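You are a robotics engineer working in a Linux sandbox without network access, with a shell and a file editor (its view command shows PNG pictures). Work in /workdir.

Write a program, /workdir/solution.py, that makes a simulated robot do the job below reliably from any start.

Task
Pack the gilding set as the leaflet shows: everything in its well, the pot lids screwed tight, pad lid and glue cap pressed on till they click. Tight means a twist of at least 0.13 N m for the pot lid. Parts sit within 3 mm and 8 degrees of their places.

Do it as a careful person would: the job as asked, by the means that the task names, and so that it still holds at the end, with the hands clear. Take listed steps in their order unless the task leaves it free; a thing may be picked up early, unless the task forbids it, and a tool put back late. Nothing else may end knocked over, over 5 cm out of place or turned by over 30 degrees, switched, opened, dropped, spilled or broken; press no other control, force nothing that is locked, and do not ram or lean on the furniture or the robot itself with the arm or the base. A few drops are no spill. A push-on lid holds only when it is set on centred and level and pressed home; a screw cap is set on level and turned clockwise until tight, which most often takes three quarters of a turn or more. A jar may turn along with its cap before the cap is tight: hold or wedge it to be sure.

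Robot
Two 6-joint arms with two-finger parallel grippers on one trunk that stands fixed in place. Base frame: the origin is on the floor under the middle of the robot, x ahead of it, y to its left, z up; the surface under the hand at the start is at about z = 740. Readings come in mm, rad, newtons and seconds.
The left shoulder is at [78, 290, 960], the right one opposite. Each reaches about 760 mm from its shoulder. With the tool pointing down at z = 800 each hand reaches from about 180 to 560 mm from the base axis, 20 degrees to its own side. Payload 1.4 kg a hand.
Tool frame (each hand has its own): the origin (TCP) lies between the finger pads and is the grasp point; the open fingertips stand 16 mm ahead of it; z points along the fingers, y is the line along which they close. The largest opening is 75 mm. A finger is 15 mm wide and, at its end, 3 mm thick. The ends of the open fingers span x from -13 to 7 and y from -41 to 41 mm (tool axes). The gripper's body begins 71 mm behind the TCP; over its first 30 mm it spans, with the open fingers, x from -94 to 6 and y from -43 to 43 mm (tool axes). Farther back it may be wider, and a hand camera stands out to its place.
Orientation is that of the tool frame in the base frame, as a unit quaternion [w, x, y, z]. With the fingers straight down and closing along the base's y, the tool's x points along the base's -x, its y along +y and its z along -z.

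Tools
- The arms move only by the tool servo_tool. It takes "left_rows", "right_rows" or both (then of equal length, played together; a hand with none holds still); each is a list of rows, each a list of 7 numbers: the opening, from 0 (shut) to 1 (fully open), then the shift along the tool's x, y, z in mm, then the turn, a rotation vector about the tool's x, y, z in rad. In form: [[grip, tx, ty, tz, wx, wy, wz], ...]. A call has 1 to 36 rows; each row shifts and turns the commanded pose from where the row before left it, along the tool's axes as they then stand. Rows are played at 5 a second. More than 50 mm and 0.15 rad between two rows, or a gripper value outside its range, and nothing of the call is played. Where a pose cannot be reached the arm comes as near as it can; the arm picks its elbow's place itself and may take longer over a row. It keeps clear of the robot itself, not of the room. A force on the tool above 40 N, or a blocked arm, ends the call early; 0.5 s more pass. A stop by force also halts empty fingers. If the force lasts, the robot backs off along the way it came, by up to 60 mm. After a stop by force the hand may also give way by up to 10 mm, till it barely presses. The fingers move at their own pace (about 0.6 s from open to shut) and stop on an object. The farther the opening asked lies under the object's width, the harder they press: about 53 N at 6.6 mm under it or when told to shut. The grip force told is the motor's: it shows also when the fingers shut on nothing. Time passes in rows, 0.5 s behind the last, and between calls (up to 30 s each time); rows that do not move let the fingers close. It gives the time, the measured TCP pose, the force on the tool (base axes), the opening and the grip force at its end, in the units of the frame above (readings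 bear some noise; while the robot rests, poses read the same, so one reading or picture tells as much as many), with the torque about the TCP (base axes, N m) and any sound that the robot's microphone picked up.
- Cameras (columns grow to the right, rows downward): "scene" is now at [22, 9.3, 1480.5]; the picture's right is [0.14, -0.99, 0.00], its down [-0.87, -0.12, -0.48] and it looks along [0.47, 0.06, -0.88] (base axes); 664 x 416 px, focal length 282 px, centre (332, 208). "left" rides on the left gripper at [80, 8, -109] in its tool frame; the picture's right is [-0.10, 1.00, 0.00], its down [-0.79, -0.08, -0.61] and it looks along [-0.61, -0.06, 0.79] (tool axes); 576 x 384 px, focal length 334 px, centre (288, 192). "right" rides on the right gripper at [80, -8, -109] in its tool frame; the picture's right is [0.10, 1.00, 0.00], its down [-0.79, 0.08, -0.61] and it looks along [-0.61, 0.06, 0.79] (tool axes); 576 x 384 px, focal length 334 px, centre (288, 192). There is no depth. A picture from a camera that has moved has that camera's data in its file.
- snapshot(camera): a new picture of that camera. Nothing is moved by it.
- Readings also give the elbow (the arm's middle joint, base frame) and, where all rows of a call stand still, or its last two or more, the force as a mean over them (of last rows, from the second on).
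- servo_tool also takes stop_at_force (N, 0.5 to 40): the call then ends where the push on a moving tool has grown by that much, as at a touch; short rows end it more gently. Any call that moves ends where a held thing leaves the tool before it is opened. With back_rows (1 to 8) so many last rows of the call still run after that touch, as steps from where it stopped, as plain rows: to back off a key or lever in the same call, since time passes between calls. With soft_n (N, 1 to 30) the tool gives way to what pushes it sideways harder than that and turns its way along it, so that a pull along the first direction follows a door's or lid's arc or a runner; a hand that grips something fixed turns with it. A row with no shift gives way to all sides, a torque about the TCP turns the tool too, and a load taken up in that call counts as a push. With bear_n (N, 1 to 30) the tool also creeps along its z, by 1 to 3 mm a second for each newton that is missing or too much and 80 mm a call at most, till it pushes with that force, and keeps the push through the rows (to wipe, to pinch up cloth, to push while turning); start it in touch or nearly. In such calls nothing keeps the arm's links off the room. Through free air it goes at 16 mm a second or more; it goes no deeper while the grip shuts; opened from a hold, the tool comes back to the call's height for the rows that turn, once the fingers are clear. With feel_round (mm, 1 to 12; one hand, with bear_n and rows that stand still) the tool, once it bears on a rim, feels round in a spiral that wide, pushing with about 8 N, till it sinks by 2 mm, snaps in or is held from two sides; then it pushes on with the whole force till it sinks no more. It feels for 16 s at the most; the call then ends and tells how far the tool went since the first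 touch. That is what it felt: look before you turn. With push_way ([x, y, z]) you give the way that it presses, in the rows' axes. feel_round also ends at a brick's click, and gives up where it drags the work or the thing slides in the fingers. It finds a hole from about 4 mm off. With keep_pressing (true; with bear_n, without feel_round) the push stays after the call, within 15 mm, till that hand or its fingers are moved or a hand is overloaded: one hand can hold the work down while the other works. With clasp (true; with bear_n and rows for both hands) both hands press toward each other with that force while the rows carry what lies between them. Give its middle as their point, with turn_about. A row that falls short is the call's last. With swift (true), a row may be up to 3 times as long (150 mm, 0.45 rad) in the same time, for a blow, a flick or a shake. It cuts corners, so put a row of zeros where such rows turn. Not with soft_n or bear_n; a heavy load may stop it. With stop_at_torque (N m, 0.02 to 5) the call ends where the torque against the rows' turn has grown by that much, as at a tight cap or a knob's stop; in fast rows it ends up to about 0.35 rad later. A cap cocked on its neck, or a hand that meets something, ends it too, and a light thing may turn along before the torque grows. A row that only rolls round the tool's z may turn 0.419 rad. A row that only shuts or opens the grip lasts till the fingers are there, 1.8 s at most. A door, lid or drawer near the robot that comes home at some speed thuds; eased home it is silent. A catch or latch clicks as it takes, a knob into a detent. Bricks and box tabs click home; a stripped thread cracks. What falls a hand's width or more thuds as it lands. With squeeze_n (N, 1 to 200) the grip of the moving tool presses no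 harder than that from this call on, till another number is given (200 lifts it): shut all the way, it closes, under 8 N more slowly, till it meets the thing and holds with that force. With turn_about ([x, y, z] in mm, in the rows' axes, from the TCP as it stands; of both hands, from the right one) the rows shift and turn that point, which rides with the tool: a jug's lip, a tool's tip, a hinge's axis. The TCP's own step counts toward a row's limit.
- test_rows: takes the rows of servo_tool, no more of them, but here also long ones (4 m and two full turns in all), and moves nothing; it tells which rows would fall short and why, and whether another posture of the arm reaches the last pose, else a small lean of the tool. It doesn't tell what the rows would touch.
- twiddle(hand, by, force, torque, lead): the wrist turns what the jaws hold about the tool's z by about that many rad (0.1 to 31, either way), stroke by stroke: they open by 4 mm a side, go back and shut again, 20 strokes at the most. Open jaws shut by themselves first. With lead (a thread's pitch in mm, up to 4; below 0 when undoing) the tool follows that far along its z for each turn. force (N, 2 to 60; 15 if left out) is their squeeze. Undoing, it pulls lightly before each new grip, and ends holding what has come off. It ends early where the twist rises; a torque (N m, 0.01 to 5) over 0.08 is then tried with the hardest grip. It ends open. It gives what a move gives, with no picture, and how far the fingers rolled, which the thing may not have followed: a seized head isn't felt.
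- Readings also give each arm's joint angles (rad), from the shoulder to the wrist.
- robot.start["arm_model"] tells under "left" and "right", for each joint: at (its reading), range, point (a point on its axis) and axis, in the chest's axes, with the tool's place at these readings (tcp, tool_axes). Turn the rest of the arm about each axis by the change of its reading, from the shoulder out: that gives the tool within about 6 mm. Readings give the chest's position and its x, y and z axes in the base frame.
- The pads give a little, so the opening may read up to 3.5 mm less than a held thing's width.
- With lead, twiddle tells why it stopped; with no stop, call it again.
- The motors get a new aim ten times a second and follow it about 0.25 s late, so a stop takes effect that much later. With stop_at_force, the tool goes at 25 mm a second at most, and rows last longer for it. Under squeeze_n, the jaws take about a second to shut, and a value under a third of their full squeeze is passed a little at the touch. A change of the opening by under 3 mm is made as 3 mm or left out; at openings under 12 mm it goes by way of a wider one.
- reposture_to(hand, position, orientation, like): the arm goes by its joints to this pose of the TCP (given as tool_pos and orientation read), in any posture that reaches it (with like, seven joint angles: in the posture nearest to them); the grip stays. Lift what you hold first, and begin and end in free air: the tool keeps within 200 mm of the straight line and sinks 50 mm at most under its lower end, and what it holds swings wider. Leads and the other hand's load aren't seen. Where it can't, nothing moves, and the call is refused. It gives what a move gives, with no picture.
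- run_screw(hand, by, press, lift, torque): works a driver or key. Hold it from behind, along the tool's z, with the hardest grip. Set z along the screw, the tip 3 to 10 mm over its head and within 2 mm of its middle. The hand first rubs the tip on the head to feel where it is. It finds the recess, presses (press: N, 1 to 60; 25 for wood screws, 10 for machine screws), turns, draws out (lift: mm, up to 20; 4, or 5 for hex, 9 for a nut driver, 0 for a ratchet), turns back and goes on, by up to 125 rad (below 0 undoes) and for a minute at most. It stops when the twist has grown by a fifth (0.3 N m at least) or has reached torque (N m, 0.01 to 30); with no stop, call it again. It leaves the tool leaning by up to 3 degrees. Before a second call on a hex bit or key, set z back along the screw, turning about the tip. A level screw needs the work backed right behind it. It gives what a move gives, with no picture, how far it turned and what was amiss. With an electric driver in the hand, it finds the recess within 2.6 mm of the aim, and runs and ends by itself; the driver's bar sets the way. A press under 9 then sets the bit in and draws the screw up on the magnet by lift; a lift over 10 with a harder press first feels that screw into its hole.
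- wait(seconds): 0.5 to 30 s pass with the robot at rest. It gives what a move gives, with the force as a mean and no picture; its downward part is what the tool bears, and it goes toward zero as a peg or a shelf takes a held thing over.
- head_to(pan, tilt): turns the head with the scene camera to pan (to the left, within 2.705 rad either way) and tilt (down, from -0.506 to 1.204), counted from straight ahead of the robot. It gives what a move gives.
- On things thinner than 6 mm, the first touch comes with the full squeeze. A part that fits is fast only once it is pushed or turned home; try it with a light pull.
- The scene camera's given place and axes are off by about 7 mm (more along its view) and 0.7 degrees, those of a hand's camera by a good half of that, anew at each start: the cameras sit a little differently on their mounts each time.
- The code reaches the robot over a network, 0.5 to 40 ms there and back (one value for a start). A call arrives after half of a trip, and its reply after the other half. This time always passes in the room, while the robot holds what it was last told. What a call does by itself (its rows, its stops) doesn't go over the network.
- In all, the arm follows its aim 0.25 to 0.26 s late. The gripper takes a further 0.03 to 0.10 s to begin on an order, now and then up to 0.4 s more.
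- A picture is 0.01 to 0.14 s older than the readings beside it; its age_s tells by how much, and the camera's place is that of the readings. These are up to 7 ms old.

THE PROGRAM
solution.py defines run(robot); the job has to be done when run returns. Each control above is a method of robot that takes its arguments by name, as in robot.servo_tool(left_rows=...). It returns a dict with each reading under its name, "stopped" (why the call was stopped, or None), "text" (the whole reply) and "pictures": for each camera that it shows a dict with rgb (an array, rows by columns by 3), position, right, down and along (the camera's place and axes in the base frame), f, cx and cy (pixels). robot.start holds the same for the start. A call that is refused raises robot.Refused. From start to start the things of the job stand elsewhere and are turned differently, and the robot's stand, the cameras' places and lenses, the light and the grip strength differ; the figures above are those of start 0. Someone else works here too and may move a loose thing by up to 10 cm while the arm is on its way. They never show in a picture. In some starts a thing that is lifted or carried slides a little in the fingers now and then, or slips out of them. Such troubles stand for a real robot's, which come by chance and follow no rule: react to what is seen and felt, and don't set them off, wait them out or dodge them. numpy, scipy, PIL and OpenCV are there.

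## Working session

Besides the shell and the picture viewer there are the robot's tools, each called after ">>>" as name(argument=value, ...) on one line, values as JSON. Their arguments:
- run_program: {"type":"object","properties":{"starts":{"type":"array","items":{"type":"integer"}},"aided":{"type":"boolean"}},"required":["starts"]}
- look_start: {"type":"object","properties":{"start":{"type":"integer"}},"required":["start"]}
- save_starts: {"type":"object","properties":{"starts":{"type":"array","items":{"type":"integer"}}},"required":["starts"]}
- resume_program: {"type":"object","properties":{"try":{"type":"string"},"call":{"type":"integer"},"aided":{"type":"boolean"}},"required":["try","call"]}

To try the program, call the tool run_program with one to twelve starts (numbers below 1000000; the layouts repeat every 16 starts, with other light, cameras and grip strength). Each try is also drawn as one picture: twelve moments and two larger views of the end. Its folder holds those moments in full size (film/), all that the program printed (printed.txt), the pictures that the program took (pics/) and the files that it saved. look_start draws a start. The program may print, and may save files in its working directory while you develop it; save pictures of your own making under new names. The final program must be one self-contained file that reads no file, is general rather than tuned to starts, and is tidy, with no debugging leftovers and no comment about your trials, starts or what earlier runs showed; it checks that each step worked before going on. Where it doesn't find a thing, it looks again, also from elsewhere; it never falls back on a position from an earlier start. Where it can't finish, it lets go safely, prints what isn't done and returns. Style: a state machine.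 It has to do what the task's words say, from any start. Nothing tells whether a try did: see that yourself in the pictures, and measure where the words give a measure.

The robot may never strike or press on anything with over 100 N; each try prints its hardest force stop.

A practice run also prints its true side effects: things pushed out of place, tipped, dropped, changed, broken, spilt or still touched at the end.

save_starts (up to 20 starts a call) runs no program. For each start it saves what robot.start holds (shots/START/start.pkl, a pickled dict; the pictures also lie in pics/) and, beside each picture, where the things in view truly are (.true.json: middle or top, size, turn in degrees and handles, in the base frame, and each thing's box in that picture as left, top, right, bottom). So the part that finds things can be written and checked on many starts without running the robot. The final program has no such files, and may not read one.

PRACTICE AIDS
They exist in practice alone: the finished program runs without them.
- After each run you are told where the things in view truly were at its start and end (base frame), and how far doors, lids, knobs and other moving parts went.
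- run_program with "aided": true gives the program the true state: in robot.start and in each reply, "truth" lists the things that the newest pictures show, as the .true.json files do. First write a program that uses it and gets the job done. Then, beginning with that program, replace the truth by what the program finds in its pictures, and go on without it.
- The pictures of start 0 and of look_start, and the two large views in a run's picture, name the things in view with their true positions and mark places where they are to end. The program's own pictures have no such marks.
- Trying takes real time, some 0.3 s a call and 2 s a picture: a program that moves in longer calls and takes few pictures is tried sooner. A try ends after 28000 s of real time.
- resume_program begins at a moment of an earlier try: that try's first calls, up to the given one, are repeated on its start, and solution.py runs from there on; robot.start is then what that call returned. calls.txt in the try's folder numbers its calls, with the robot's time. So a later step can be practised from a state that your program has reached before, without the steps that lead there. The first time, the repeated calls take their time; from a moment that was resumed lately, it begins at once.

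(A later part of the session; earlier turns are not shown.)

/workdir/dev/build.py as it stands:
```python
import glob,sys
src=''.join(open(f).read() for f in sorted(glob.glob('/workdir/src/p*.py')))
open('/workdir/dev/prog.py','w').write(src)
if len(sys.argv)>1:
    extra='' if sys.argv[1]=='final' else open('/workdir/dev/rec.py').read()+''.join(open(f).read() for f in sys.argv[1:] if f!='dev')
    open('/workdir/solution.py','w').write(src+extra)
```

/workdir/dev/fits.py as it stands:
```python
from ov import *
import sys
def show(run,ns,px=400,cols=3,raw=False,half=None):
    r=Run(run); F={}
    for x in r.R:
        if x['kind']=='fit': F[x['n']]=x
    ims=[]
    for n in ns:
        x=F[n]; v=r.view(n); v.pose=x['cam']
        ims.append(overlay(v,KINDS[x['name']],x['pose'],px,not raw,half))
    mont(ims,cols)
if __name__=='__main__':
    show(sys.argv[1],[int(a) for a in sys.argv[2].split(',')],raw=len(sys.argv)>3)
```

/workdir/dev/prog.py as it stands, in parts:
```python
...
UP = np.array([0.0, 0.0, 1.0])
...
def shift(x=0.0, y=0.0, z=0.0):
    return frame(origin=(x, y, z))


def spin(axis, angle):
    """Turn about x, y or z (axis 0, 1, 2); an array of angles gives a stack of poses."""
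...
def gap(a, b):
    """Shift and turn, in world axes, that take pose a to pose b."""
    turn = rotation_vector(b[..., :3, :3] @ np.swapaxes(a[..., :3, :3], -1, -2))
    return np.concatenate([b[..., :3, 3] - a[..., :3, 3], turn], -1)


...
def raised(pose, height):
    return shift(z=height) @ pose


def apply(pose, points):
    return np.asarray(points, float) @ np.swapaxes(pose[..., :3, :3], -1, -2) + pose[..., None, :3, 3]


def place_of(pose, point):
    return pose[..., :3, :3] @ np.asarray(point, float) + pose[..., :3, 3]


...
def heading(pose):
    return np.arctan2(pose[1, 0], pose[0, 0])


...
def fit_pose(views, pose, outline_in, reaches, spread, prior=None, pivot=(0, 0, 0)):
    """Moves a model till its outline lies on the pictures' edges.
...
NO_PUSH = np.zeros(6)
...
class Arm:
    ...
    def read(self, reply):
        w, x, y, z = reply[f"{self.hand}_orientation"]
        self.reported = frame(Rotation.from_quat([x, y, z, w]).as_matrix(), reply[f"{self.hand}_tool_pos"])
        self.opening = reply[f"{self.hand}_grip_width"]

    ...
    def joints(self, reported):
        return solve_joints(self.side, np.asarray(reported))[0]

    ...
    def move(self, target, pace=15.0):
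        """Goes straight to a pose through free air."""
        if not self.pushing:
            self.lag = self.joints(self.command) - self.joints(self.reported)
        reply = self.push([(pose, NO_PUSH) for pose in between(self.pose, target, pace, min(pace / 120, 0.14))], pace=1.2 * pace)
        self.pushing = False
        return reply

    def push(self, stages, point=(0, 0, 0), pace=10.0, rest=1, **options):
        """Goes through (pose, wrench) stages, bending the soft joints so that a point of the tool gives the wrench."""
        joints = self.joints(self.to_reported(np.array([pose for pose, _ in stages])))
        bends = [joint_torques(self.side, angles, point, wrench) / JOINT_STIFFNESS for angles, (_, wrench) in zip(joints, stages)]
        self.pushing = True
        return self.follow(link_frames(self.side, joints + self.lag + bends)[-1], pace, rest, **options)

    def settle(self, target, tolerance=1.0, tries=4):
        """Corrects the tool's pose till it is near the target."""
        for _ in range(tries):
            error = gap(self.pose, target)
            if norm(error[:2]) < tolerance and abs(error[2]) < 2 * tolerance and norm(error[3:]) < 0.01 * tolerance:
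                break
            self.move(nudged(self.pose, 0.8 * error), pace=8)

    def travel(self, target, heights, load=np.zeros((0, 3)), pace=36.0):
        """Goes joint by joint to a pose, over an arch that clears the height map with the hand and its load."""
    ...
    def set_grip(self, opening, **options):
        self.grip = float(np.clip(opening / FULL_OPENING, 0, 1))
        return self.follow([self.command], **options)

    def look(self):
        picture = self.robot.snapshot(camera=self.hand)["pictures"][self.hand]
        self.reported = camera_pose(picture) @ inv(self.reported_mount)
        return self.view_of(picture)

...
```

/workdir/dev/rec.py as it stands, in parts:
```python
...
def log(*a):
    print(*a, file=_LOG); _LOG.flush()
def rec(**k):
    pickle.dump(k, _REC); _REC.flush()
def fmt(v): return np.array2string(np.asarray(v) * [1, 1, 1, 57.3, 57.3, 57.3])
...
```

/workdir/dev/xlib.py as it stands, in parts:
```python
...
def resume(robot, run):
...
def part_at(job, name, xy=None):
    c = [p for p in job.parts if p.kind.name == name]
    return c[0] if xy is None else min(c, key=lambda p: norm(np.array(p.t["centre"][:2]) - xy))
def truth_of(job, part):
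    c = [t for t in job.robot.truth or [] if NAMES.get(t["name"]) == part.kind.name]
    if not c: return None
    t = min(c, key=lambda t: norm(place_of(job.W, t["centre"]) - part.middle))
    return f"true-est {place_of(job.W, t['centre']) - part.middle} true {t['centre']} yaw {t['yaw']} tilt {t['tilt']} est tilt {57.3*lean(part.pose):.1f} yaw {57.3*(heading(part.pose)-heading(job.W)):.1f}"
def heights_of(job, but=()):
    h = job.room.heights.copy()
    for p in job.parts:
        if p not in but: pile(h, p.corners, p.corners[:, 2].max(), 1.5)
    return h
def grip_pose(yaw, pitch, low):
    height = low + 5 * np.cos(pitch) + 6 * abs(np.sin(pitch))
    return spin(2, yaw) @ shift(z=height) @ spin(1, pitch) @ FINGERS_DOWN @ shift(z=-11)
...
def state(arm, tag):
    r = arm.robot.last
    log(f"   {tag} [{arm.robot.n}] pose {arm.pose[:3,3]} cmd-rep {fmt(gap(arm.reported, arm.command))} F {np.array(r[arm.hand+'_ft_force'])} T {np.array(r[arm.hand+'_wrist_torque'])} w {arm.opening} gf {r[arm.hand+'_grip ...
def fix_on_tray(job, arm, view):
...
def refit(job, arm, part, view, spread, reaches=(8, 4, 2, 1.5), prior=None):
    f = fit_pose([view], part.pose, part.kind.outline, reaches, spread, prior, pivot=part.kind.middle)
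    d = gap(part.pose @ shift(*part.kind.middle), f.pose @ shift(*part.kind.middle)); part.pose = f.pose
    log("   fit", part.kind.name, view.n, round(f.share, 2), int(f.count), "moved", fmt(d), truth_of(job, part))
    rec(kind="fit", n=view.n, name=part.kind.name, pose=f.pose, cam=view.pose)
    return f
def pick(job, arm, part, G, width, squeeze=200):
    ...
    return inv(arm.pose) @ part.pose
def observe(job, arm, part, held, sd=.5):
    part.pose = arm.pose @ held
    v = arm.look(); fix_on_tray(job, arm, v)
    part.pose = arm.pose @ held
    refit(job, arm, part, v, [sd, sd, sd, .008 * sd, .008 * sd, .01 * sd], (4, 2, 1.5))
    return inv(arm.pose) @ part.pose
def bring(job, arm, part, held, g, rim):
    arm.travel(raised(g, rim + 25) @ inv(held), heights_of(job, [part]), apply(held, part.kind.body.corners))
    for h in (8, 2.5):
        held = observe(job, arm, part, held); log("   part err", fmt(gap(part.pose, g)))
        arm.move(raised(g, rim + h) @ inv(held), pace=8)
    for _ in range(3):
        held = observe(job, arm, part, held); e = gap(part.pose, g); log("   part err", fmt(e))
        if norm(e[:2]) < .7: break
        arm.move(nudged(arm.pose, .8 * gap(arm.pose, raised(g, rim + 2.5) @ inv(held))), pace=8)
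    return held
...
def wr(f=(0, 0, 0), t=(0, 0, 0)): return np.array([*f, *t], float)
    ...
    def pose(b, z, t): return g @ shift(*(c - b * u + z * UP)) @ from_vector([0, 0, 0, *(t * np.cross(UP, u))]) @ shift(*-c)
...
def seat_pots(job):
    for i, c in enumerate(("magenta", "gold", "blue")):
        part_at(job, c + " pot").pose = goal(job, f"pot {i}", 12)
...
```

```bash
cd /workdir; grep -v "^   tray" runs/013_start0/log.txt | cut -c1-190; cat runs/013_start0/printed.txt
```

```text
0 [-140. -135. -130. -125. -120. -115. -110.   60.   65.   70.   75.   80.   85.   90.]
-10 [-135. -130. -125. -120. -115. -110. -105. -100.  -95.  -90.  -85.  -80.  -75.  -70.  -65.  -60.  -55.  -50.  -45.  -40.  -35.  -30.  -25.  -20.  -15.  -10.   -5.    0.    5.   10.   15.
   30.   35.   40.   45.   50.   55.   60.   65.   70.   75.   80.   85.]
-20 [-120. -115. -110. -105. -100.  -95.  -90.  -85.  -80.  -75.  -70.  -65.  -60.  -55.  -50.  -45.  -40.  -35.  -30.  -25.  -20.  -15.  -10.   -5.    0.    5.   10.   15.   20.   25.   30.
   45.   50.   55.   60.   65.   70.]
-30 [-115. -110. -105. -100.  -95.  -90.  -85.  -80.  -75.  -70.  -65.  -60.  -55.  -50.  -45.  -40.  -35.  -30.  -25.  -20.  -15.  -10.   -5.    0.    5.   10.   15.   20.   25.   30.   35.
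   50.   55.   60.   65.]
   fit lid 5 0.85 143 moved [-0.61  1.68  0.27 -0.23 -0.16 -1.25] true-est [ 0.61 -1.68 -0.27] true [357.0, 261.0, 756.0] yaw -108.0 tilt 0 est tilt 0.3 yaw -109.3
   err [ 0.99  0.91 -3.27  0.26 -0.09 -0.19]
   fit lid 7 0.85 127 moved [-0.02  0.14 -0.07  0.24  0.13 -3.21] true-est [ 0.62 -1.83 -0.2 ] true [357.0, 261.0, 756.0] yaw -108.0 tilt 0 est tilt 0.0 yaw -112.5
   err [ 3.13 -0.59 -0.73 -0.09  0.43  0.24]
   fit lid 9 0.84 120 moved [ 0.31  0.27 -0.13 -0.06 -0.07 -0.18] true-est [ 0.31 -2.1  -0.07] true [357.0, 261.0, 756.0] yaw -108.0 tilt 0 est tilt 0.1 yaw -112.7
   before grip [ 3.18 -0.42 -1.28 -0.1   0.34 -0.11]
   at part [11] pose [364.62 276.42 770.41] cmd-rep [ 0.31  0.25 -5.83 -0.41  0.5  -0.01] F [-1.5 -0.6  0.3] T [-0.01 -0.03 -0.02] w 54.1 gf 0.1
   shut [12] pose [365.18 276.31 770.8 ] cmd-rep [-0.29  0.05 -6.23 -0.25  0.5   0.37] F [-0.2  0.3  0.3] T [0.01 0.02 0.  ] w 36.6 gf 15.1
   lifted [13] pose [365.13 276.66 813.04] cmd-rep [ 0.86 -0.42 -3.38 -0.24  0.16  0.26] F [-0.4  0.2 -1.1] T [ 0.   -0.04  0.  ] w 36.6 gf 14.9
   fit lid 14 0.92 90 moved [ 0.02  0.18  0.17  0.21 -0.14  0.08] true-est [-0.58 -1.64 -0.47] true [356.0, 262.0, 798.0] yaw -108.0 tilt 0 est tilt 0.2 yaw -112.5
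held vs plan [ 0.33  0.02  0.22 -0.32 -0.35 -0.33]
   fit lid 16 0.18 18 moved [ 0.07 -0.02 -0.1   0.02  0.03  0.01] true-est [-0.54 -1.12 -2.02] true [525.0, 83.0, 824.0] yaw -33.0 tilt 3 est tilt 0.6 yaw -38.2
   part err [ 3.44 -0.07 43.52 -0.21 -0.55 -0.21]
   fit lid 18 0.2 19 moved [ 0.09 -0.01 -0.04  0.    0.01  0.  ] true-est [-0.46 -1.19 -2.38] true [520.0, 85.0, 799.0] yaw -33.0 tilt 3 est tilt 0.5 yaw -38.2
   part err [-1.73  2.05 18.88  0.31  0.42 -0.19]
   fit lid 20 0.2 20 moved [-0.08 -0.29 -0.5   0.04 -0.01 -0.01] true-est [-1.   -0.78 -2.11] true [519.0, 85.0, 791.0] yaw -32.0 tilt 0 est tilt 0.4 yaw -37.8
   part err [-2.18  1.63 10.61  0.27  0.26  0.24]
   fit lid 22 0.22 21 moved [ 0.09  0.   -0.17 -0.01  0.03 -0.01] true-est [-0.59 -1.25 -1.25] true [523.0, 82.0, 794.0] yaw -32.0 tilt 1 est tilt 0.5 yaw -37.8
   part err [ 1.49 -0.94 12.75 -0.13 -0.44  0.24]
   down [23] pose [534.89  94.14 808.3 ] cmd-rep [ -4.28  -0.03 -15.18  -0.15   1.36  -0.01] F [-0.3  1.1  2.8] T [0.09 0.03 0.  ] w 36.6 gf 13.9
     lid [ 2.24 -0.36 10.07  0.07 -0.63  0.19]
   down [24] pose [534.58  94.   807.8 ] cmd-rep [ -7.77   1.58 -24.19   0.39   2.33   0.03] F [-0.5 -0.1  4.8] T [ 0.13  0.05 -0.01] w 36.6 gf 14.2
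     lid [ 1.92 -0.55  9.57 -0.03 -0.59  0.11]
   fit lid 25 0.23 22 moved [ 0.05  0.08 -0.1  -0.01 -0.   -0.01] true-est [-0.43 -1.03 -1.8 ] true [523.0, 82.0, 791.0] yaw -32.0 tilt 1 est tilt 0.7 yaw -37.9
   part err [ 1.36 -1.13 10.3   0.04 -0.72  0.07]
  s0 a15 [-0.45 -1.43  9.33 -0.08 -0.24 -0.06] T [0.08 0.12 0.04] F [ 0.53 -0.73  6.05] 36.6 14.0
  s0 a30 [-3.06 -2.05  8.66 -0.01  0.17 -0.05] T [0.06 0.09 0.07] F [ 1.98 -1.9   6.26] 36.6 13.4
  s0 a45 [-6.46 -3.11  8.41  0.32  0.76 -0.17] T [0.07 0.1  0.05] F [ 2.52 -2.34  5.97] 36.6 13.8
  s0 a60 [-10.74  -3.88   8.34   0.12   1.41  -0.45] T [0.13 0.13 0.05] F [-0.06 -1.65  6.76] 36.6 13.9
  s0 a75 [-14.15  -2.57   7.75   0.44   2.1   -0.48] T [0.08 0.09 0.04] F [-1.36 -1.44  6.58] 36.6 14.0
  s0 a90 [-16.85  -1.29   7.64   0.64   2.83  -0.28] T [0.1  0.05 0.03] F [-7.47  2.08  6.75] 36.6 14.2
  s0 a105 [-19.57   0.44   7.55   1.07   3.25   0.23] T [0.14 0.06 0.09] F [-0.17 -1.77  7.22] 36.6 14.6
  s0 a120 [-21.6    2.74   7.91   1.25   3.65   0.51] T [0.11 0.06 0.06] F [-5.88  1.21  6.57] 36.6 14.5
  s0 a135 [-22.86   5.53   8.05   1.87   4.08   1.13] T [0.11 0.1  0.1 ] F [-5.48  1.61  7.08] 36.6 14.8
  s0 a150 [-23.69   8.56   8.54   2.44   4.45   1.47] T [0.11 0.06 0.09] F [-4.3   1.63  7.22] 36.6 14.5
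  s0 a165 [-23.24  11.32   8.97   3.19   4.56   1.73] T [0.11 0.09 0.09] F [-3.88  2.15  6.95] 36.6 14.8
  s0 a180 [-8.52  5.76  7.87  1.71  1.69  0.8 ] T [0.09 0.09 0.03] F [ 1.29 -0.47  5.29] 36.6 14.4
   fit lid 38 0.53 53 moved [ 1.03 -0.18 -0.32 -0.02 -0.06 -0.01] true-est [-0.16  0.63  0.46] true [515.0, 89.0, 791.0] yaw 150.0 tilt 2 est tilt 2.2 yaw 142.9
   fit lid 42 0.37 55 moved [ 2.17 -1.27 -3.    0.4  -3.85 -0.03] true-est [ -6.31 -12.9    3.5 ] true [518.0, 70.0, 785.0] yaw 172.0 tilt 48 est tilt 3.9 yaw -38.1
   lid on pot [ 2.54 -1.23 -0.99  0.4  -3.85 -0.03]
   regrip [45] pose [532.82  93.46 799.92] cmd-rep [-1.28  2.79 -8.84  0.03  0.68  0.14] F [ 1.  -1.1  0.1] T [ 0.01 -0.01 -0.02] w 31.0 gf 14.4
     lid [-0.02 -0.99  1.57 -0.    0.06 -0.04]
  s1 a15 [-0.33  0.22  0.03 -0.06  0.03  1.14] T [0.09 0.09 0.17] F [ 4.77 -3.48  3.5 ] 31.0 14.1
  s1 a30 [ 0.33  1.16 -1.11  0.32 -0.08  1.22] T [0.06 0.01 0.21] F [ 1.82 -1.74  3.44] 30.7 13.7
  s1 a45 [ 0.89  1.06 -1.9   0.23 -0.05  1.08] T [ 0.07 -0.03  0.14] F [ 2.87 -2.08  3.15] 30.7 13.6
  s1 a60 [-0.06  0.65 -2.16  0.32  0.21  1.43] T [-0.01 -0.01  0.2 ] F [ 1.46 -1.55  2.73] 31.0 14.6
  s1 a75 [ 2.75 -0.34 -2.23 -0.11 -0.33  1.64] T [ 0.07 -0.02  0.18] F [ 4.98 -2.99  2.19] 31.0 15.3
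  s1 a90 [ 1.8  -0.37 -2.73 -0.03 -0.39  1.85] T [ 0.   -0.04  0.27] F [ 0.18 -1.12  1.58] 31.0 15.0
  s1 a105 [ 0.08 -0.18 -2.94 -0.   -0.01  1.96] T [-0.05  0.    0.29] F [-1.43  0.02  1.76] 30.7 14.6
  s1 a120 [-1.66  1.37 -3.23  0.33  0.4   1.57] T [ 0.03 -0.02  0.24] F [-1.88 -0.05  1.54] 30.7 14.4
  s1 a135 [-4.29  2.91 -3.35  0.75  0.66  1.44] T [ 0.   -0.08  0.16] F [-1.53  0.26  1.64] 30.7 13.8
  s1 a150 [-3.29  5.28 -3.63  1.16  0.87  1.19] T [ 0.04 -0.09  0.16] F [-1.6   0.27  2.47] 31.0 14.5
  s1 a165 [-2.27  3.51 -3.65  0.77  0.78  1.73] T [ 0.02 -0.1   0.29] F [-4.28  1.06  1.57] 31.0 15.3
  s1 a180 [-1.87  4.24 -4.31  0.9   0.52  1.82] T [-0.05 -0.08  0.33] F [-2.27  0.32  1.42] 31.0 15.5
   fit lid 58 0.03 2 moved [-0.41 -0.05  0.16  0.   -0.    0.  ] true-est [-52.78 -63.19  -6.41] true [470.0, 25.0, 773.0] yaw -147.0 tilt 0 est tilt 0.9 yaw 144.4
   fit lid 62 0.1 14 moved [ 0.24 -0.06  1.06  0.22 -0.03 -0.01] true-est [-52.32 -59.17 -12.56] true [470.0, 25.0, 773.0] yaw -147.0 tilt 0 est tilt 0.2 yaw -38.0
   lid on pot [ 0.24 -0.04  3.06  0.22 -0.03 -0.01]
   regrip [63] pose [532.59  94.95 800.02] cmd-rep [-2.42  1.39 -8.19  0.01  0.68 -0.01] F [ 1.6 -1.3 -0.3] T [ 0.01 -0.01  0.01] w 31.0 gf 13.7
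     lid [-0.41  0.57  1.67  0.18  0.48 -0.06]
  s2 a15 [-0.71  0.95 -2.67  0.11  0.21  1.38] T [0.03 0.03 0.23] F [ 6.18 -3.95  2.79] 31.0 13.9
  s2 a30 [ 0.12  2.2  -3.04  0.08 -0.06  1.46] T [0.07 0.05 0.23] F [ 2.37 -2.51  2.68] 30.7 13.2
  s2 a45 [-0.85  1.57 -3.02  0.15  0.37  1.37] T [0.09 0.03 0.25] F [ 4.7  -3.29  2.01] 30.7 13.7
  s2 a60 [ 0.61  0.86 -3.6  -0.    0.03  1.79] T [0.08 0.04 0.24] F [ 1.1  -1.14  1.19] 31.0 14.4
  s2 a75 [-1.55  1.45 -3.8   0.43  0.43  1.93] T [0.07 0.04 0.22] F [ 2.83 -2.9   2.17] 31.0 14.9
  s2 a90 [-2.53  1.18 -4.2   0.26  0.57  1.69] T [0.1  0.01 0.26] F [ 4.61 -3.25  2.51] 31.0 14.7
  s2 a105 [-4.62  3.04 -4.49  0.51  1.1   1.54] T [ 0.   -0.12  0.28] F [-4.12  1.29  1.99] 31.0 14.1
  s2 a120 [-4.96  4.39 -4.36  1.12  1.28  1.44] T [ 0.06 -0.07  0.23] F [-5.62  1.9   1.79] 30.7 14.1
  s2 a135 [-3.76  5.05 -4.43  1.12  0.93  1.61] T [0.02 0.   0.22] F [-2.42  0.39  2.01] 30.7 13.8
  s2 a150 [-4.4   7.84 -4.59  1.56  1.26  1.33] T [0.05 0.   0.18] F [-5.91  1.91  0.96] 31.0 14.7
  s2 a165 [-2.77  5.32 -4.92  1.07  1.14  2.04] T [-0.01 -0.02  0.23] F [-3.56  1.03  1.44] 31.0 15.1
  s2 a180 [-1.39  6.28 -4.87  1.15  0.91  2.02] T [ 0.05 -0.04  0.3 ] F [-7.79  2.69  0.92] 31.0 14.9
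   fit lid 76 0.11 9 moved [-0.11  0.07 -0.23  0.06 -0.   -0.  ] true-est [-53.8  -65.67  -5.15] true [470.0, 25.0, 773.0] yaw -147.0 tilt 0 est tilt 1.3 yaw 144.3
   fit lid 80 0.11 16 moved [ 0.44 -0.26  0.35  0.25  0.28  0.  ] true-est [-52.52 -58.97 -11.85] true [470.0, 25.0, 773.0] yaw -147.0 tilt 0 est tilt 0.4 yaw -38.0
   lid on pot [ 0.41 -0.24  2.35  0.25  0.28  0.  ]
   regrip [85] pose [533.08  94.29 802.9 ] cmd-rep [-0.6   0.74 -7.56 -0.15  0.18  0.1 ] F [ 1.  -0.1 -0.9] T [ 0.01  0.01 -0.02] w 0.0 gf 0.0
     lid [ 0.34 -0.2   4.56 -0.09 -0.19 -0.08]
  s3 a15 [ 0.05 -0.08  3.4   0.02 -0.25  0.19] T [-0.01  0.02  0.01] F [ 4.36 -2.65  4.12] 0.0 0.1
  s3 a30 [-0.4  -0.58  3.44  0.22 -0.18 -0.06] T [0.05 0.   0.03] F [-1.76  0.22  1.99] 0.0 0.1
  s3 a45 [-0.19 -1.13  3.54 -0.07 -0.6   0.09] T [ 0.03 -0.05  0.06] F [ 2.04 -1.4   2.14] 0.0 0.1
  s3 a60 [-0.28 -2.13  3.35 -0.39 -0.55 -0.2 ] T [0.   0.02 0.01] F [ 3.74 -2.55  3.08] 0.0 0.0
  s3 a75 [-0.86 -2.4   3.42 -0.32 -0.58 -0.02] T [ 0.   -0.06  0.06] F [-5.12  1.67  2.54] 0.0 0.0
  s3 a90 [-1.47 -2.72  3.56 -0.3  -0.34 -0.19] T [0.04 0.04 0.03] F [-1.59 -0.05  2.1 ] 0.0 0.1
  s3 a105 [-2.24 -2.7   3.6  -0.4  -0.38 -0.27] T [-0.01  0.    0.04] F [ 0.06 -1.19  1.48] 0.0 0.1
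  s3 a120 [-2.66 -2.9   3.49 -0.27 -0.48  0.  ] T [ 0.04 -0.03  0.04] F [-2.43  0.39  2.06] 0.0 0.1
  s3 a135 [-3.45 -2.48  3.42 -0.42 -0.35 -0.24] T [ 0.01 -0.04  0.03] F [-4.28  0.72  1.6 ] 0.0 0.1
  s3 a150 [-4.26 -2.25  3.32 -0.19  0.22 -0.26] T [0.02 0.06 0.01] F [-5.27  1.11  2.53] 0.0 0.1
  s3 a165 [-4.75 -1.67  3.36 -0.04  0.39 -0.16] T [0.05 0.02 0.05] F [-1.37 -0.1   2.28] 0.0 0.0
  s3 a180 [-4.94 -1.08  3.52  0.14  0.37 -0.28] T [ 0.02 -0.01  0.05] F [-6.26  1.72  1.58] 0.0 0.0
   fit lid 98 0.06 7 moved [ 0.15  0.05 -0.08 -0.   -0.    0.  ] true-est [-49.   -56.23 -14.39] true [470.0, 25.0, 773.0] yaw -147.0 tilt 0 est tilt 0.1 yaw 141.6
   fit lid 102 0.1 15 moved [ 0.2  -0.03  1.29  0.3   0.03  0.  ] true-est [-52.28 -59.21 -12.79] true [470.0, 25.0, 773.0] yaw -147.0 tilt 0 est tilt 0.3 yaw -38.0
   lid on pot [0.19 0.   3.29 0.3  0.03 0.  ]
   regrip [107] pose [531.81  94.08 798.28] cmd-rep [-1.81  0.48 -8.16 -0.09  0.49  0.16] F [ 2.7 -1.2  0.9] T [ 0.01  0.04 -0.04] w 31.0 gf 13.8
     lid [-1.05 -0.33 -0.07  0.09  0.07  0.21]
  s4 a15 [-1.6  -0.68 -1.72 -0.05  0.06  1.74] T [0.05 0.03 0.14] F [ 0.82 -0.62  2.76] 30.7 13.7
  s4 a30 [-2.11 -0.56 -2.27  0.3  -0.11  1.27] T [0.1  0.03 0.17] F [ 6.31 -3.66  2.6 ] 30.7 14.4
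  s4 a45 [-3.29 -0.48 -2.94  0.47  0.19  1.24] T [ 0.04 -0.06  0.12] F [ 4.02 -3.    2.97] 30.7 13.8
  s4 a60 [-4.03 -0.59 -3.21  0.35  0.4   1.56] T [-0.03 -0.03  0.23] F [ 3.68 -2.05  3.34] 31.0 14.7
  s4 a75 [-3.95 -0.51 -3.56  0.07  0.22  1.78] T [0.06 0.   0.25] F [ 4.07 -2.45  2.16] 31.0 14.8
  s4 a90 [-5.13  0.76 -3.99  0.41  0.77  2.14] T [-0.01  0.    0.29] F [ 3.41 -2.49  2.54] 31.0 14.8
  s4 a105 [-5.01  1.55 -4.36  0.62  0.65  1.92] T [ 0.04 -0.05  0.26] F [-1.31  0.07  2.63] 30.7 13.7
  s4 a120 [-7.03  4.14 -4.09  1.22  1.11  1.42] T [0.08 0.   0.23] F [-0.97 -0.06  1.13] 30.7 14.2
  s4 a135 [-4.68  2.9  -4.4   0.96  0.64  1.7 ] T [ 0.03 -0.1   0.19] F [-3.98  1.03  1.41] 30.7 13.7
  s4 a150 [-4.61  5.83 -3.95  2.03  0.72  1.45] T [ 0.06 -0.1   0.16] F [0.53 0.07 1.79] 31.0 14.5
  s4 a165 [-3.33  3.89 -4.38  1.46  0.71  2.12] T [0.02 0.   0.29] F [-0.97  0.63  1.43] 31.0 14.9
  s4 a180 [-1.71  5.1  -4.75  1.3   0.32  2.06] T [0.04 0.03 0.32] F [-2.23  1.56  0.87] 31.0 15.0
   fit lid 120 0.11 9 moved [-0.07  0.15 -0.28  0.03  0.01 -0.  ] true-est [-53.8  -65.61  -5.22] true [470.0, 25.0, 773.0] yaw -147.0 tilt 0 est tilt 1.3 yaw 144.6
   fit lid 124 0.1 15 moved [ 0.2  -0.15 -0.1   0.18  0.16  0.  ] true-est [-52.28 -59.08 -11.4 ] true [470.0, 25.0, 773.0] yaw -147.0 tilt 0 est tilt 0.2 yaw -38.0
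   lid on pot [ 0.18 -0.13  1.9   0.18  0.16  0.  ]
   regrip [128] pose [533.58  94.5  803.28] cmd-rep [-0.68  3.26 -9.91 -0.12  0.17  0.56] F [-1.5  1.8  0.4] T [-0.04 -0.04  0.  ] w 31.0 gf 14.3
     lid [ 0.8   0.06  4.94  0.04 -0.12 -0.01]
```

```bash
cd /workdir/dev; python - <<'E'
from fits import *
show('013_start0',[9,14,16,20,25,42],px=420,cols=3,half=36)
E
```

```text
(no output)
```

View /workdir/v/a.png

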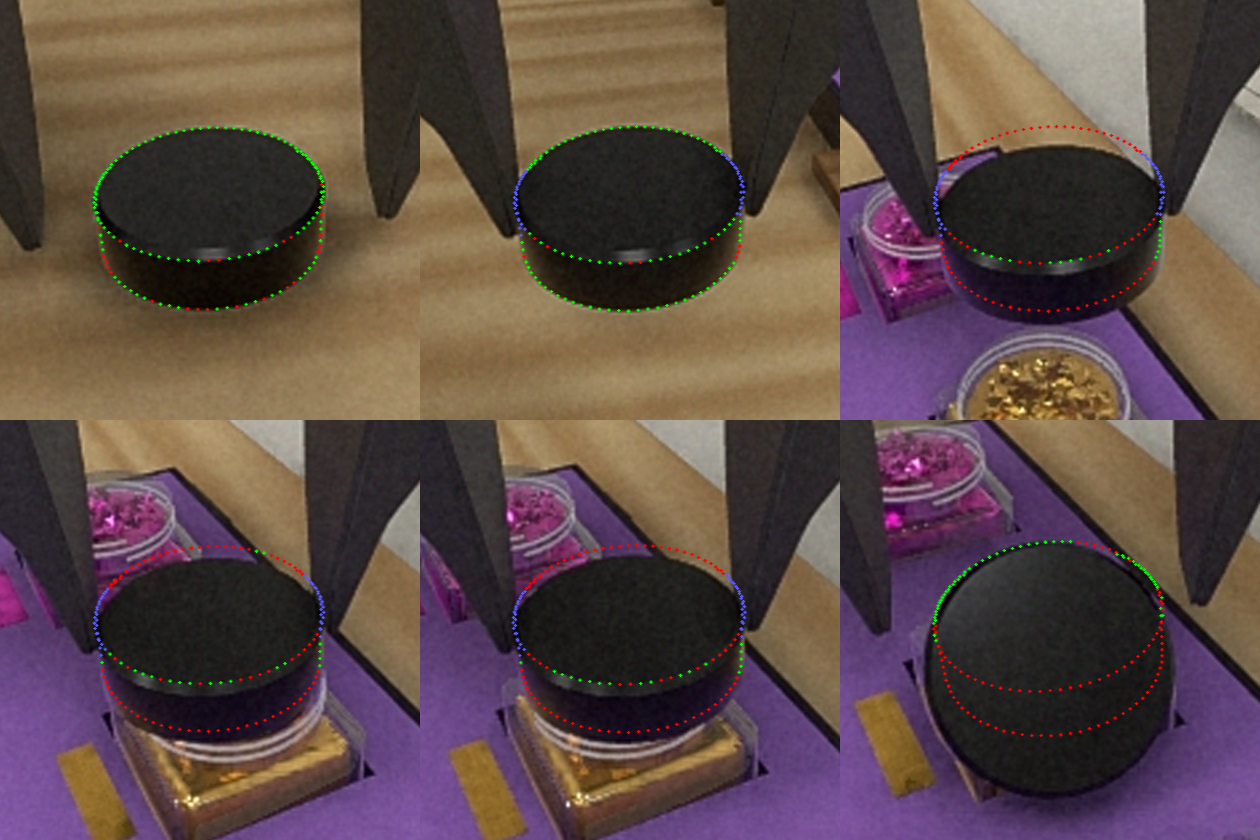

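```bash
cd /workdir; python - <<'E'
s=open('dev/xlib.py').read()
i=s.index("def observe(");j=s.index("def bring(")
s=s[:i]+'''def in_hand(arm, sd):
    R = np.kron(np.eye(2), arm.pose[:3, :3]); return R @ np.diag(np.square(sd)) @ R.T
def observe(job, arm, part, held, sd=.5):
    part.pose = arm.pose @ held
    v = arm.look(); fix_on_tray(job, arm, v)
    P = arm.pose @ held; k = part.kind
    f = fit_pose([v], P, k.outline, (3, 2, 1.5), in_hand(arm, [.6, .4, .6, .004, .008, .006]), pivot=k.middle)
    fs = [fit_pose([v], arm.pose @ shift(x, 0, z) @ held, k.outline, (8, 4, 2, 1.5), in_hand(arm, [4, .5, 4, .01, .08, .01]), P, k.middle) for x, z in ((0, 0), (3, 2), (-3, -2), (-2, 3), (2, -3))]
    b = max(fs, key=lambda f: f.count)
    if b.count > 1.15 * f.count: log("   SLID", round(f.share, 2)); f = b
    part.pose = f.pose
    log("   held", k.name, v.n, round(f.share, 2), int(f.count), "moved", fmt(gap(held @ shift(*k.middle), inv(arm.pose) @ f.pose @ shift(*k.middle))), truth_of(job, part))
    rec(kind="fit", n=v.n, name=k.name, pose=f.pose, cam=v.pose)
    return inv(arm.pose) @ part.pose
'''+s[j:]
open('dev/xlib.py','w').write(s)
E
cat > dev/x_e4.py <<'E'
def run(robot):
    robot, job = resume(robot, "009_start0"); seat_pots(job)
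    arm = job.arms["left"]
    pot = part_at(job, "gold pot"); lid = part_at(job, "lid", (357, 261))
    top = shift(*pot.pose[:3, 3]) @ shift(z=21)
    pitch = np.radians(-20); hi, lo = np.radians([30, -90])
    G = grip_pose(-heading(lid.pose), pitch, 3)
    held = pick(job, arm, lid, G, 38, squeeze=30)
    g = top @ spin(2, hi) @ grip_pose(0, pitch, 3) @ inv(G)
    arm.travel(raised(g, 35) @ inv(held), heights_of(job, [lid]), apply(held, lid.kind.body.corners))
    for z in (20, 14, 12, 11):
        held = observe(job, arm, lid, held); log("   part err", fmt(gap(g, lid.pose)))
        arm.move(raised(g, z) @ inv(held), pace=8)
    held = observe(job, arm, lid, held); log("   part err", fmt(gap(g, lid.pose)))
    H = inv(held); pt = held[:3, 3]
    def rep(tag): state(arm, tag); log("     lid", fmt(gap(g, arm.pose @ held)))
    arm.push([(raised(g, 6) @ H, wr(-.3 * UP))], pt, pace=4); rep("down")
    for r in (.5, 1, 1.5):
        arm.push([(raised(g, 6) @ H, wr([r * np.cos(a), r * np.sin(a), -.7])) for a in np.arange(0, 6.3, .5)] + [(raised(g, 6) @ H, wr(-.7 * UP))], pt, pace=6); rep("circle")
        if gap(g, arm.pose @ held)[2] < 7: break
    held = observe(job, arm, lid, held); log("   part err", fmt(gap(g, lid.pose))); H = inv(held)
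    arm.push([(raised(g, 4) @ H, wr(-3 * UP))], pt, pace=4); rep("down")
    held = observe(job, arm, lid, held); log("   part err", fmt(gap(g, lid.pose)))
    if gap(g, arm.pose @ held)[2] > 8: return
    for stroke in range(5):
        for a in np.arange(1, 100) * np.radians(20):
            if a > hi - lo + .01: break
            r = arm.push([(raised(g, 2) @ spin(2, -a) @ H, wr(-2 * UP))], pt, pace=8, rest=2)
            e = gap(g @ spin(2, -a), arm.pose @ held)
            log(f"  s{stroke} a{np.degrees(a):.0f}", fmt(e), "T", np.array(r["left_wrist_torque"]), "F", np.array(r["left_mean force"]), arm.opening, r["left_grip_force"])
        observe(job, arm, lid, held)
        arm.push([(arm.pose, NO_PUSH)], pt)
        arm.set_grip(48); arm.pushing = False
        back = [g @ spin(2, -a) @ H for a in np.linspace(hi - lo, 0, 8)]
        arm.push([(raised(p, 6), NO_PUSH) for p in back], pace=30); arm.pushing = False
        lid.pose = raised(g, 2); v = arm.look(); fix_on_tray(job, arm, v); refit(job, arm, lid, v, [1, 1, 3, .03, .03, .01]); log("   lid on pot", fmt(gap(g, lid.pose)))
        z = gap(g, lid.pose)[2]
        arm.settle(raised(g, z) @ H); arm.set_grip(0, squeeze_n=12); held = inv(arm.pose) @ lid.pose; H = inv(held); rep("regrip")
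    arm.push([(arm.pose, NO_PUSH)], pt); arm.set_grip(50); arm.move(raised(arm.pose, 50)); arm.look()
E
python dev/build.py dev/xlib.py dev/x_e4.py
```

```text
(no output)
```

>>> resume_program(try="012_start0", call=172, aided=true)

```text
start 0: the program ran to its end; ended at 393 s after 105 calls; force stops 0; side effects: none; picture: runs/014_start0/film.png
truly, at the start (base frame, mm): magenta flake pot middle [598.0, 124.0, 766.0], turned -96.0 degrees; gold flake pot middle [398.0, 407.0, 766.0], turned 132.0 degrees; blue flake pot middle [422.0, 301.0, 766.0], turned -143.0 degrees; green flake pot middle [308.0, 442.0, 760.0], turned 102.0 degrees; set sponge middle [547.0, -198.0, 763.0], turned -128.0 degrees; set sponge middle [326.0, -236.0, 763.0], turned 66.0 degrees; felt glue pad middle [280.0, -93.0, 757.0], turned -145.0 degrees; new star stamp middle [402.0, -303.0, 772.0], turned 57.0 degrees; new heart stamp middle [474.0, -274.0, 772.0], turned -1.0 degrees; tacky glue dropper middle [320.0, -342.0, 770.0], turned -133.0 degrees; stubby dusting brush middle [362.0, -62.0, 782.0], turned -108.0 degrees; pot lid middle [332.0, 350.0, 756.0], turned -90.0 degrees; pot lid middle [356.0, 74.0, 756.0], turned 113.0 degrees; pot lid middle [357.0, 261.0, 756.0], turned -108.0 degrees; pot lid middle [507.0, 480.0, 745.0], turned -99.0 degrees; glue pad lid middle [447.0, -230.0, 757.0], turned -90.0 degrees
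truly, at the end (base frame, mm): magenta flake pot middle [522.0, 152.0, 771.0], turned -90.0 degrees; gold flake pot middle [522.0, 84.0, 771.0], turned -177.0 degrees; blue flake pot middle [522.0, 16.0, 771.0], turned -90.0 degrees; green flake pot middle [308.0, 443.0, 760.0], turned 101.0 degrees; set sponge middle [547.0, -198.0, 763.0], turned -128.0 degrees; set sponge middle [326.0, -236.0, 763.0], turned 66.0 degrees; felt glue pad middle [279.0, -93.0, 757.0], turned -146.0 degrees; new star stamp middle [402.0, -303.0, 772.0], turned 57.0 degrees; new heart stamp middle [474.0, -274.0, 772.0], turned -1.0 degrees; tacky glue dropper middle [320.0, -342.0, 770.0], turned -133.0 degrees; stubby dusting brush middle [362.0, -62.0, 782.0], turned -108.0 degrees; pot lid middle [356.0, 74.0, 756.0], turned 113.0 degrees; pot lid middle [522.0, 84.0, 782.0], turned -160.0 degrees; glue pad lid middle [447.0, -230.0, 757.0], turned -90.0 degrees; dropper cap middle [443.0, -167.0, 759.0], turned -8.0 degrees; gilding set insert middle [482.0, 50.0, 759.0], turned -90.0 degrees
```

```bash
cd /workdir; grep -v "^   tray" runs/014_start0/log.txt | tail -n +9 | cut -c1-180; cat runs/014_start0/printed.txt
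```

```text
   lifted [13] pose [365.85 275.78 813.49] cmd-rep [ 1.12 -0.21 -3.39 -0.14  0.07  0.08] F [ 1.1 -0.2 -1.3] T [ 0.   -0.04  0.  ] w 36.3 gf 25.9
   fit lid 14 0.91 85 moved [ 0.18 -0.1   0.55  0.2  -0.16 -0.12] true-est [-0.32 -1.5   0.38] true [357.0, 261.0, 800.0] yaw -108.0 tilt 0 est tilt 0.2 yaw -113.1
   held lid 16 0.61 56 moved [-0.11  0.06  0.14 -0.02  0.05  0.01] true-est [-1.58 -0.93  0.75] true [522.0, 84.0, 826.0] yaw -73.0 tilt 1 est tilt 0.5 yaw -78.7
   part err [ 1.47  0.74 42.75 -0.15 -0.46 -0.7 ]
   held lid 18 0.57 53 moved [-0.04 -0.05  0.04  0.    0.01 -0.  ] true-est [-1.48 -0.56  0.46] true [522.0, 84.0, 806.0] yaw -72.0 tilt 0 est tilt 0.1 yaw -77.9
   part err [ 1.33  0.38 23.04 -0.14 -0.05  0.08]
   held lid 20 0.53 49 moved [ 0.04  0.02 -0.06  0.01 -0.02 -0.01] true-est [-1.69 -0.96  1.05] true [520.0, 84.0, 796.0] yaw -72.0 tilt 0 est tilt 0.1 yaw -77.8
   part err [-0.46  0.77 12.45 -0.14  0.02  0.18]
   held lid 22 0.53 49 moved [ 0.03 -0.03 -0.04 -0.03 -0.01  0.03] true-est [-1.7  -0.51  0.84] true [520.0, 84.0, 793.0] yaw -72.0 tilt 0 est tilt 0.2 yaw -77.8
   part err [-0.46  0.35  9.66  0.19  0.13  0.17]
   held lid 24 0.53 50 moved [ 0.03 -0.   -0.04 -0.02  0.02  0.01] true-est [-1.39 -0.08  1.03] true [521.0, 84.0, 795.0] yaw -72.0 tilt 0 est tilt 0.2 yaw -77.8
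   part err [ 0.23 -0.08 11.47  0.16  0.1   0.18]
   down [25] pose [531.76  95.43 804.17] cmd-rep [ -2.47   0.52 -10.28   0.2    0.72   0.18] F [0.9 0.7 2.5] T [ 0.02  0.05 -0.01] w 36.3 gf 26.8
     lid [ 0.4  -0.33  7.36  0.18  0.21  0.03]
   circle [26] pose [531.57  95.88 799.21] cmd-rep [-3.73 -1.07 -6.86 -0.14  0.84 -0.03] F [ 7.  -4.1 -0.9] T [0.03 0.05 0.05] w 36.3 gf 26.6
     lid [ 0.18  0.25  2.41  0.56  0.31 -0.02]
   held lid 27 0.49 45 moved [ 0.01 -0.03 -0.07  0.04 -0.02 -0.03] true-est [-1.27 -0.93  0.35] true [521.0, 83.0, 785.0] yaw -72.0 tilt 1 est tilt 0.6 yaw -77.7
   part err [ 0.11 -0.19  2.15  0.58  0.13  0.32]
   down [28] pose [531.31  96.52 797.62] cmd-rep [ -8.8    3.51 -16.42   0.46   2.49   0.06] F [-0.3 -0.1  2.1] T [-0.06 -0.03  0.04] w 36.3 gf 26.2
     lid [-0.11  0.91  0.88  0.64  0.27  0.29]
   held lid 29 0.51 48 moved [ 0.05 -0.   -0.06  0.01 -0.03 -0.  ] true-est [-1.25 -0.91  0.56] true [521.0, 83.0, 785.0] yaw -72.0 tilt 1 est tilt 0.6 yaw -77.7
   part err [ 0.09 -0.2   1.94  0.59  0.12  0.33]
  s0 a20 [ 0.19 -0.77  1.74  0.53 -0.14  0.36] T [ 0.01 -0.01  0.05] F [ 1.24 -0.87  2.37] 36.3 26.4
  s0 a40 [ 0.38 -0.69  1.44  0.25  0.31  0.25] T [0.03 0.01 0.03] F [ 3.62 -2.09  3.26] 36.3 26.2
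  s0 a60 [-0.06 -0.9   1.34  0.42  0.23  0.76] T [-0.07 -0.05  0.04] F [ 0.09 -0.16  2.28] 36.3 25.7
  s0 a80 [-0.6  -1.73  1.33  0.47  0.18  0.43] T [0.01 0.05 0.07] F [0.4  0.27 2.11] 36.3 26.2
  s0 a100 [-0.92 -1.01  1.08  0.5  -0.08  0.46] T [ 0.01 -0.03  0.05] F [-5.13  1.59  1.51] 36.3 26.0
  s0 a120 [-1.27 -0.73  0.91  0.19  0.12  0.43] T [ 0.   -0.02  0.07] F [-2.68  1.08  1.45] 36.3 26.6
   held lid 36 0.57 53 moved [-0.03  0.01  0.08 -0.    0.02  0.  ] true-est [-0.98  0.81  0.07] true [521.0, 84.0, 784.0] yaw 168.0 tilt 0 est tilt 0.5 yaw 162.6
   fit lid 40 0.65 94 moved [ 0.83  0.24 -0.9  -0.08  0.1  -0.  ] true-est [-0.98 -0.41  0.4 ] true [522.0, 84.0, 784.0] yaw 168.0 tilt 0 est tilt 0.1 yaw -78.0
   lid on pot [ 0.82  0.23  1.1  -0.08  0.1  -0.  ]
   regrip [44] pose [530.61  95.63 795.44] cmd-rep [ 1.21  0.29 -3.37 -0.24  0.02  0.16] F [ 0.7 -0.2  0. ] T [-0.01 -0.02  0.  ] w 37.0 gf 13.3
     lid [ 0.82  0.23  1.1  -0.08  0.1  -0.  ]
  s1 a20 [ 0.71 -1.06  0.23  0.28 -0.5   0.75] T [0.01 0.05 0.05] F [ 6.17 -3.49  1.39] 37.0 13.7
  s1 a40 [ 0.5  -1.6  -0.08  0.23 -0.44  0.32] T [-0.01 -0.05  0.04] F [-1.29  0.06  0.39] 37.0 13.5
  s1 a60 [ 0.16 -1.91 -0.38 -0.05 -0.17  0.6 ] T [ 0.   -0.03  0.09] F [-2.58  0.81  0.96] 37.0 14.3
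  s1 a80 [-0.29 -1.48 -0.61  0.06 -0.26  0.35] T [0.03 0.   0.09] F [-6.52  1.8   0.61] 37.0 13.7
  s1 a100 [-0.96 -1.74 -0.37  0.15  0.06  0.37] T [-0.01 -0.04  0.06] F [-2.85  0.52  0.85] 37.0 13.8
  s1 a120 [-1.9  -1.34 -0.74  0.08  0.01  0.63] T [ 0.05 -0.05  0.03] F [-1.95 -0.09  0.97] 37.0 13.1
   held lid 51 0.62 55 moved [-0.33  0.39 -0.44  0.02 -0.31 -0.02] true-est [0.   1.48 1.33] true [522.0, 84.0, 784.0] yaw 52.0 tilt 0 est tilt 0.5 yaw 162.8
   fit lid 55 0.62 90 moved [ 0.57  0.1  -1.41 -0.05  0.27 -0.01] true-est [-0.72 -0.27  0.91] true [522.0, 84.0, 784.0] yaw 52.0 tilt 0 est tilt 0.3 yaw -78.0
   lid on pot [ 0.54  0.09  0.59 -0.05  0.27 -0.01]
   regrip [57] pose [529.93  95.73 794.2 ] cmd-rep [-1.09  0.46 -7.06  0.15  0.48  0.1 ] F [ 1.1 -0.1  0.9] T [-0.01  0.    0.02] w 37.0 gf 14.8
     lid [ 0.54  0.09  0.59 -0.05  0.27 -0.01]
  s2 a20 [-0.15 -0.62  0.32  0.54  0.16  0.62] T [0.   0.06 0.05] F [ 5.31 -2.65  3.51] 37.0 14.6
  s2 a40 [-0.36 -0.37 -0.16  0.63  0.71  0.78] T [-0.06 -0.1   0.08] F [ 2.36 -1.66  2.86] 37.0 15.1
  s2 a60 [-1.18  0.1  -0.1   0.61  0.46  0.75] T [-0.04 -0.04  0.05] F [-3.14  1.02  2.22] 37.0 15.7
  s2 a80 [-1.48  0.5  -0.2   0.42  0.53  0.57] T [ 0.   -0.05  0.04] F [-4.9   1.91  1.69] 37.0 15.2
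  s2 a100 [-1.59  1.18 -0.15  0.87  0.32  0.73] T [-0.01 -0.04  0.03] F [-3.99  1.43  1.3 ] 37.0 15.0
  s2 a120 [-2.08  0.54 -0.31  0.76  0.5   0.6 ] T [-0.01 -0.08  0.07] F [-1.23  0.67  1.51] 37.0 14.6
   held lid 64 0.62 55 moved [-0.26  0.8   0.06  0.03  0.05 -0.03] true-est [-0.07  0.23 -0.08] true [522.0, 84.0, 783.0] yaw -67.0 tilt 1 est tilt 0.9 yaw 162.7
   fit lid 68 0.63 92 moved [ 0.91  0.25 -2.47 -0.02 -0.03  0.02] true-est [-1.06 -0.42  0.97] true [522.0, 84.0, 783.0] yaw -66.0 tilt 0 est tilt 0.0 yaw -78.0
   lid on pot [ 0.91  0.25 -0.47 -0.02 -0.03  0.02]
   regrip [72] pose [528.72  95.37 792.36] cmd-rep [ 0.22 -0.31 -5.95 -0.24  0.19  0.29] F [-0.7  0.8 -0.4] T [ 0.02  0.   -0.02] w 40.6 gf 9.9
     lid [ 0.91  0.25 -0.47 -0.02 -0.03  0.02]
  s3 a20 [ 4.25 -0.66 -0.63  0.15 -0.81  0.76] T [0.06 0.   0.07] F [ 1.14 -0.92  0.45] 37.0 9.0
  s3 a40 [ 4.04 -1.76 -0.85  0.2  -0.69  0.3 ] T [0.   0.04 0.04] F [ 1.98 -1.4   0.83] 37.0 8.9
  s3 a60 [ 2.14 -1.99  0.03 -0.31 -0.11  0.83] T [0.   0.03 0.12] F [ 3.24 -1.76  1.83] 37.0 8.6
  s3 a80 [ 0.97 -1.97  0.58 -0.1  -0.12  0.55] T [-0.02  0.04  0.06] F [-0.55 -0.56  0.81] 36.6 8.0
  s3 a100 [-0.91 -2.43  0.23 -0.05  0.31  0.77] T [-0.04  0.    0.14] F [-5.26  1.53  0.91] 36.6 8.0
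  s3 a120 [-1.94  0.71 -0.13  0.39  0.38  1.15] T [0.08 0.04 0.2 ] F [-4.84  1.2   0.87] 37.0 9.9
   SLID 0.4
   held lid 79 0.65 57 moved [-0.29  1.21  1.9  -0.02 -0.86  0.04] true-est [-0.02  1.69  0.71] true [522.0, 84.0, 782.0] yaw -158.0 tilt 0 est tilt 0.4 yaw 163.2
   fit lid 83 0.66 96 moved [ 0.73  0.28 -2.75  0.13  0.26  0.02] true-est [-0.88 -0.45  0.25] true [522.0, 84.0, 782.0] yaw -157.0 tilt 0 est tilt 0.3 yaw -78.0
   lid on pot [ 0.71  0.3  -0.75  0.13  0.26  0.02]
   regrip [86] pose [528.09  95.43 792.83] cmd-rep [ -1.71   0.72 -11.24   0.27   0.59   0.29] F [-2.5  0.9  1.6] T [ 0.01  0.03 -0.01] w 37.0 gf 15.5
     lid [ 0.71  0.3  -0.75  0.13  0.26  0.02]
  s4 a20 [-1.99 -0.72 -0.93  0.02 -0.09  1.8 ] T [-0.01 -0.06  0.34] F [ 1.62 -2.    3.34] 37.0 14.6
  s4 a40 [-7.74  0.88 -1.67  0.32  1.6   0.89] T [0.01 0.13 0.19] F [-0.59 -0.64  2.04] 37.0 9.1
  s4 a60 [-3.58  0.83 -1.28  0.52  0.8   1.48] T [0.07 0.06 0.17] F [-1.79 -0.21  1.5 ] 37.3 11.3
  s4 a80 [-0.5  -1.01 -1.31 -0.22 -0.07  1.31] T [ 0.08 -0.14  0.24] F [-5.9   1.28  2.06] 37.3 11.1
  s4 a100 [-1.35  0.23 -1.15  0.49  0.1   1.8 ] T [-0.01 -0.04  0.25] F [-4.23  1.12  1.03] 37.0 9.9
  s4 a120 [-2.39  0.01 -1.09  0.54  0.59  1.6 ] T [-0.01 -0.01  0.21] F [-5.13  1.06  2.18] 37.0 9.0
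   held lid 93 0.66 58 moved [ 0.45  1.34  0.18 -0.02 -0.44  0.02] true-est [0.1  0.47 0.04] true [522.0, 84.0, 782.0] yaw -166.0 tilt 0 est tilt 0.1 yaw 163.8
   fit lid 97 0.61 78 moved [ 1.36 -0.15 -2.86 -0.06  0.17 -0.03] true-est [-0.51 -0.02  0.36] true [523.0, 84.0, 782.0] yaw -163.0 tilt 0 est tilt 0.2 yaw -78.0
   lid on pot [ 1.34 -0.15 -0.86 -0.06  0.17 -0.03]
   regrip [101] pose [527.13  95.38 792.29] cmd-rep [-1.54 -1.63 -7.73 -0.41  0.59  0.21] F [-0.7  1.   1. ] T [-0.04 -0.01 -0.09] w 40.9 gf 10.5
     lid [ 1.34 -0.15 -0.86 -0.06  0.17 -0.03]
```

```bash
cd /workdir; cat > dev/x_e5.py <<'E'
def run(robot):
    robot, job = resume(robot, "009_start0"); seat_pots(job)
    arm = job.arms["left"]
    pot = part_at(job, "gold pot"); lid = part_at(job, "lid", (357, 261))
    lid.pose = shift(*pot.pose[:3, 3]) @ shift(z=20.5)
    G = grip_pose(np.radians(20), np.radians(-20), 4)
    arm.grip = 50 / 75
    arm.travel(raised(lid.pose @ G, 50), heights_of(job))
    for h in (15, 0):
        v = arm.look(); fix_on_tray(job, arm, v); arm.move(raised(lid.pose @ G, h))
    arm.settle(lid.pose @ G); arm.set_grip(0, squeeze_n=200); arm.set_grip(0)
    arm.lag = arm.joints(arm.command) - arm.joints(arm.reported)
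    P0 = arm.pose; pt = place_of(inv(P0), lid.middle)
    for t in (.1, .2, .3, .4, .5, .6, .8, 1.0, 1.3, 1.6, 2.0):
        for _ in range(2):
            e = gap(P0, arm.pose); P = shift(*lid.middle) @ spin(2, e[5]) @ shift(*-lid.middle) @ P0
            r = arm.push([(P, wr(-1 * UP, -t * UP))], pt, pace=5, rest=3)
        arm.look()
        log(t, fmt(gap(P0, arm.pose)), "T", np.array(r["left_wrist_torque"]), arm.opening, r["left_grip_force"], [(x["name"][:8], x["centre"], x["yaw"], x["tilt"]) for x in robot.truth if x["name"] in ("gold flake pot",) or x["name"] == "pot lid" and x["centre"][2] > 770])
    arm.push([(arm.pose, NO_PUSH)], pt); arm.set_grip(50); arm.move(raised(arm.pose, 50)); arm.look()
E
python dev/build.py dev/xlib.py dev/x_e5.py; tail -2 runs/014_start0/calls.txt
```

```text
276 392.6 s servo_tool
277 392.6 s snapshot
```

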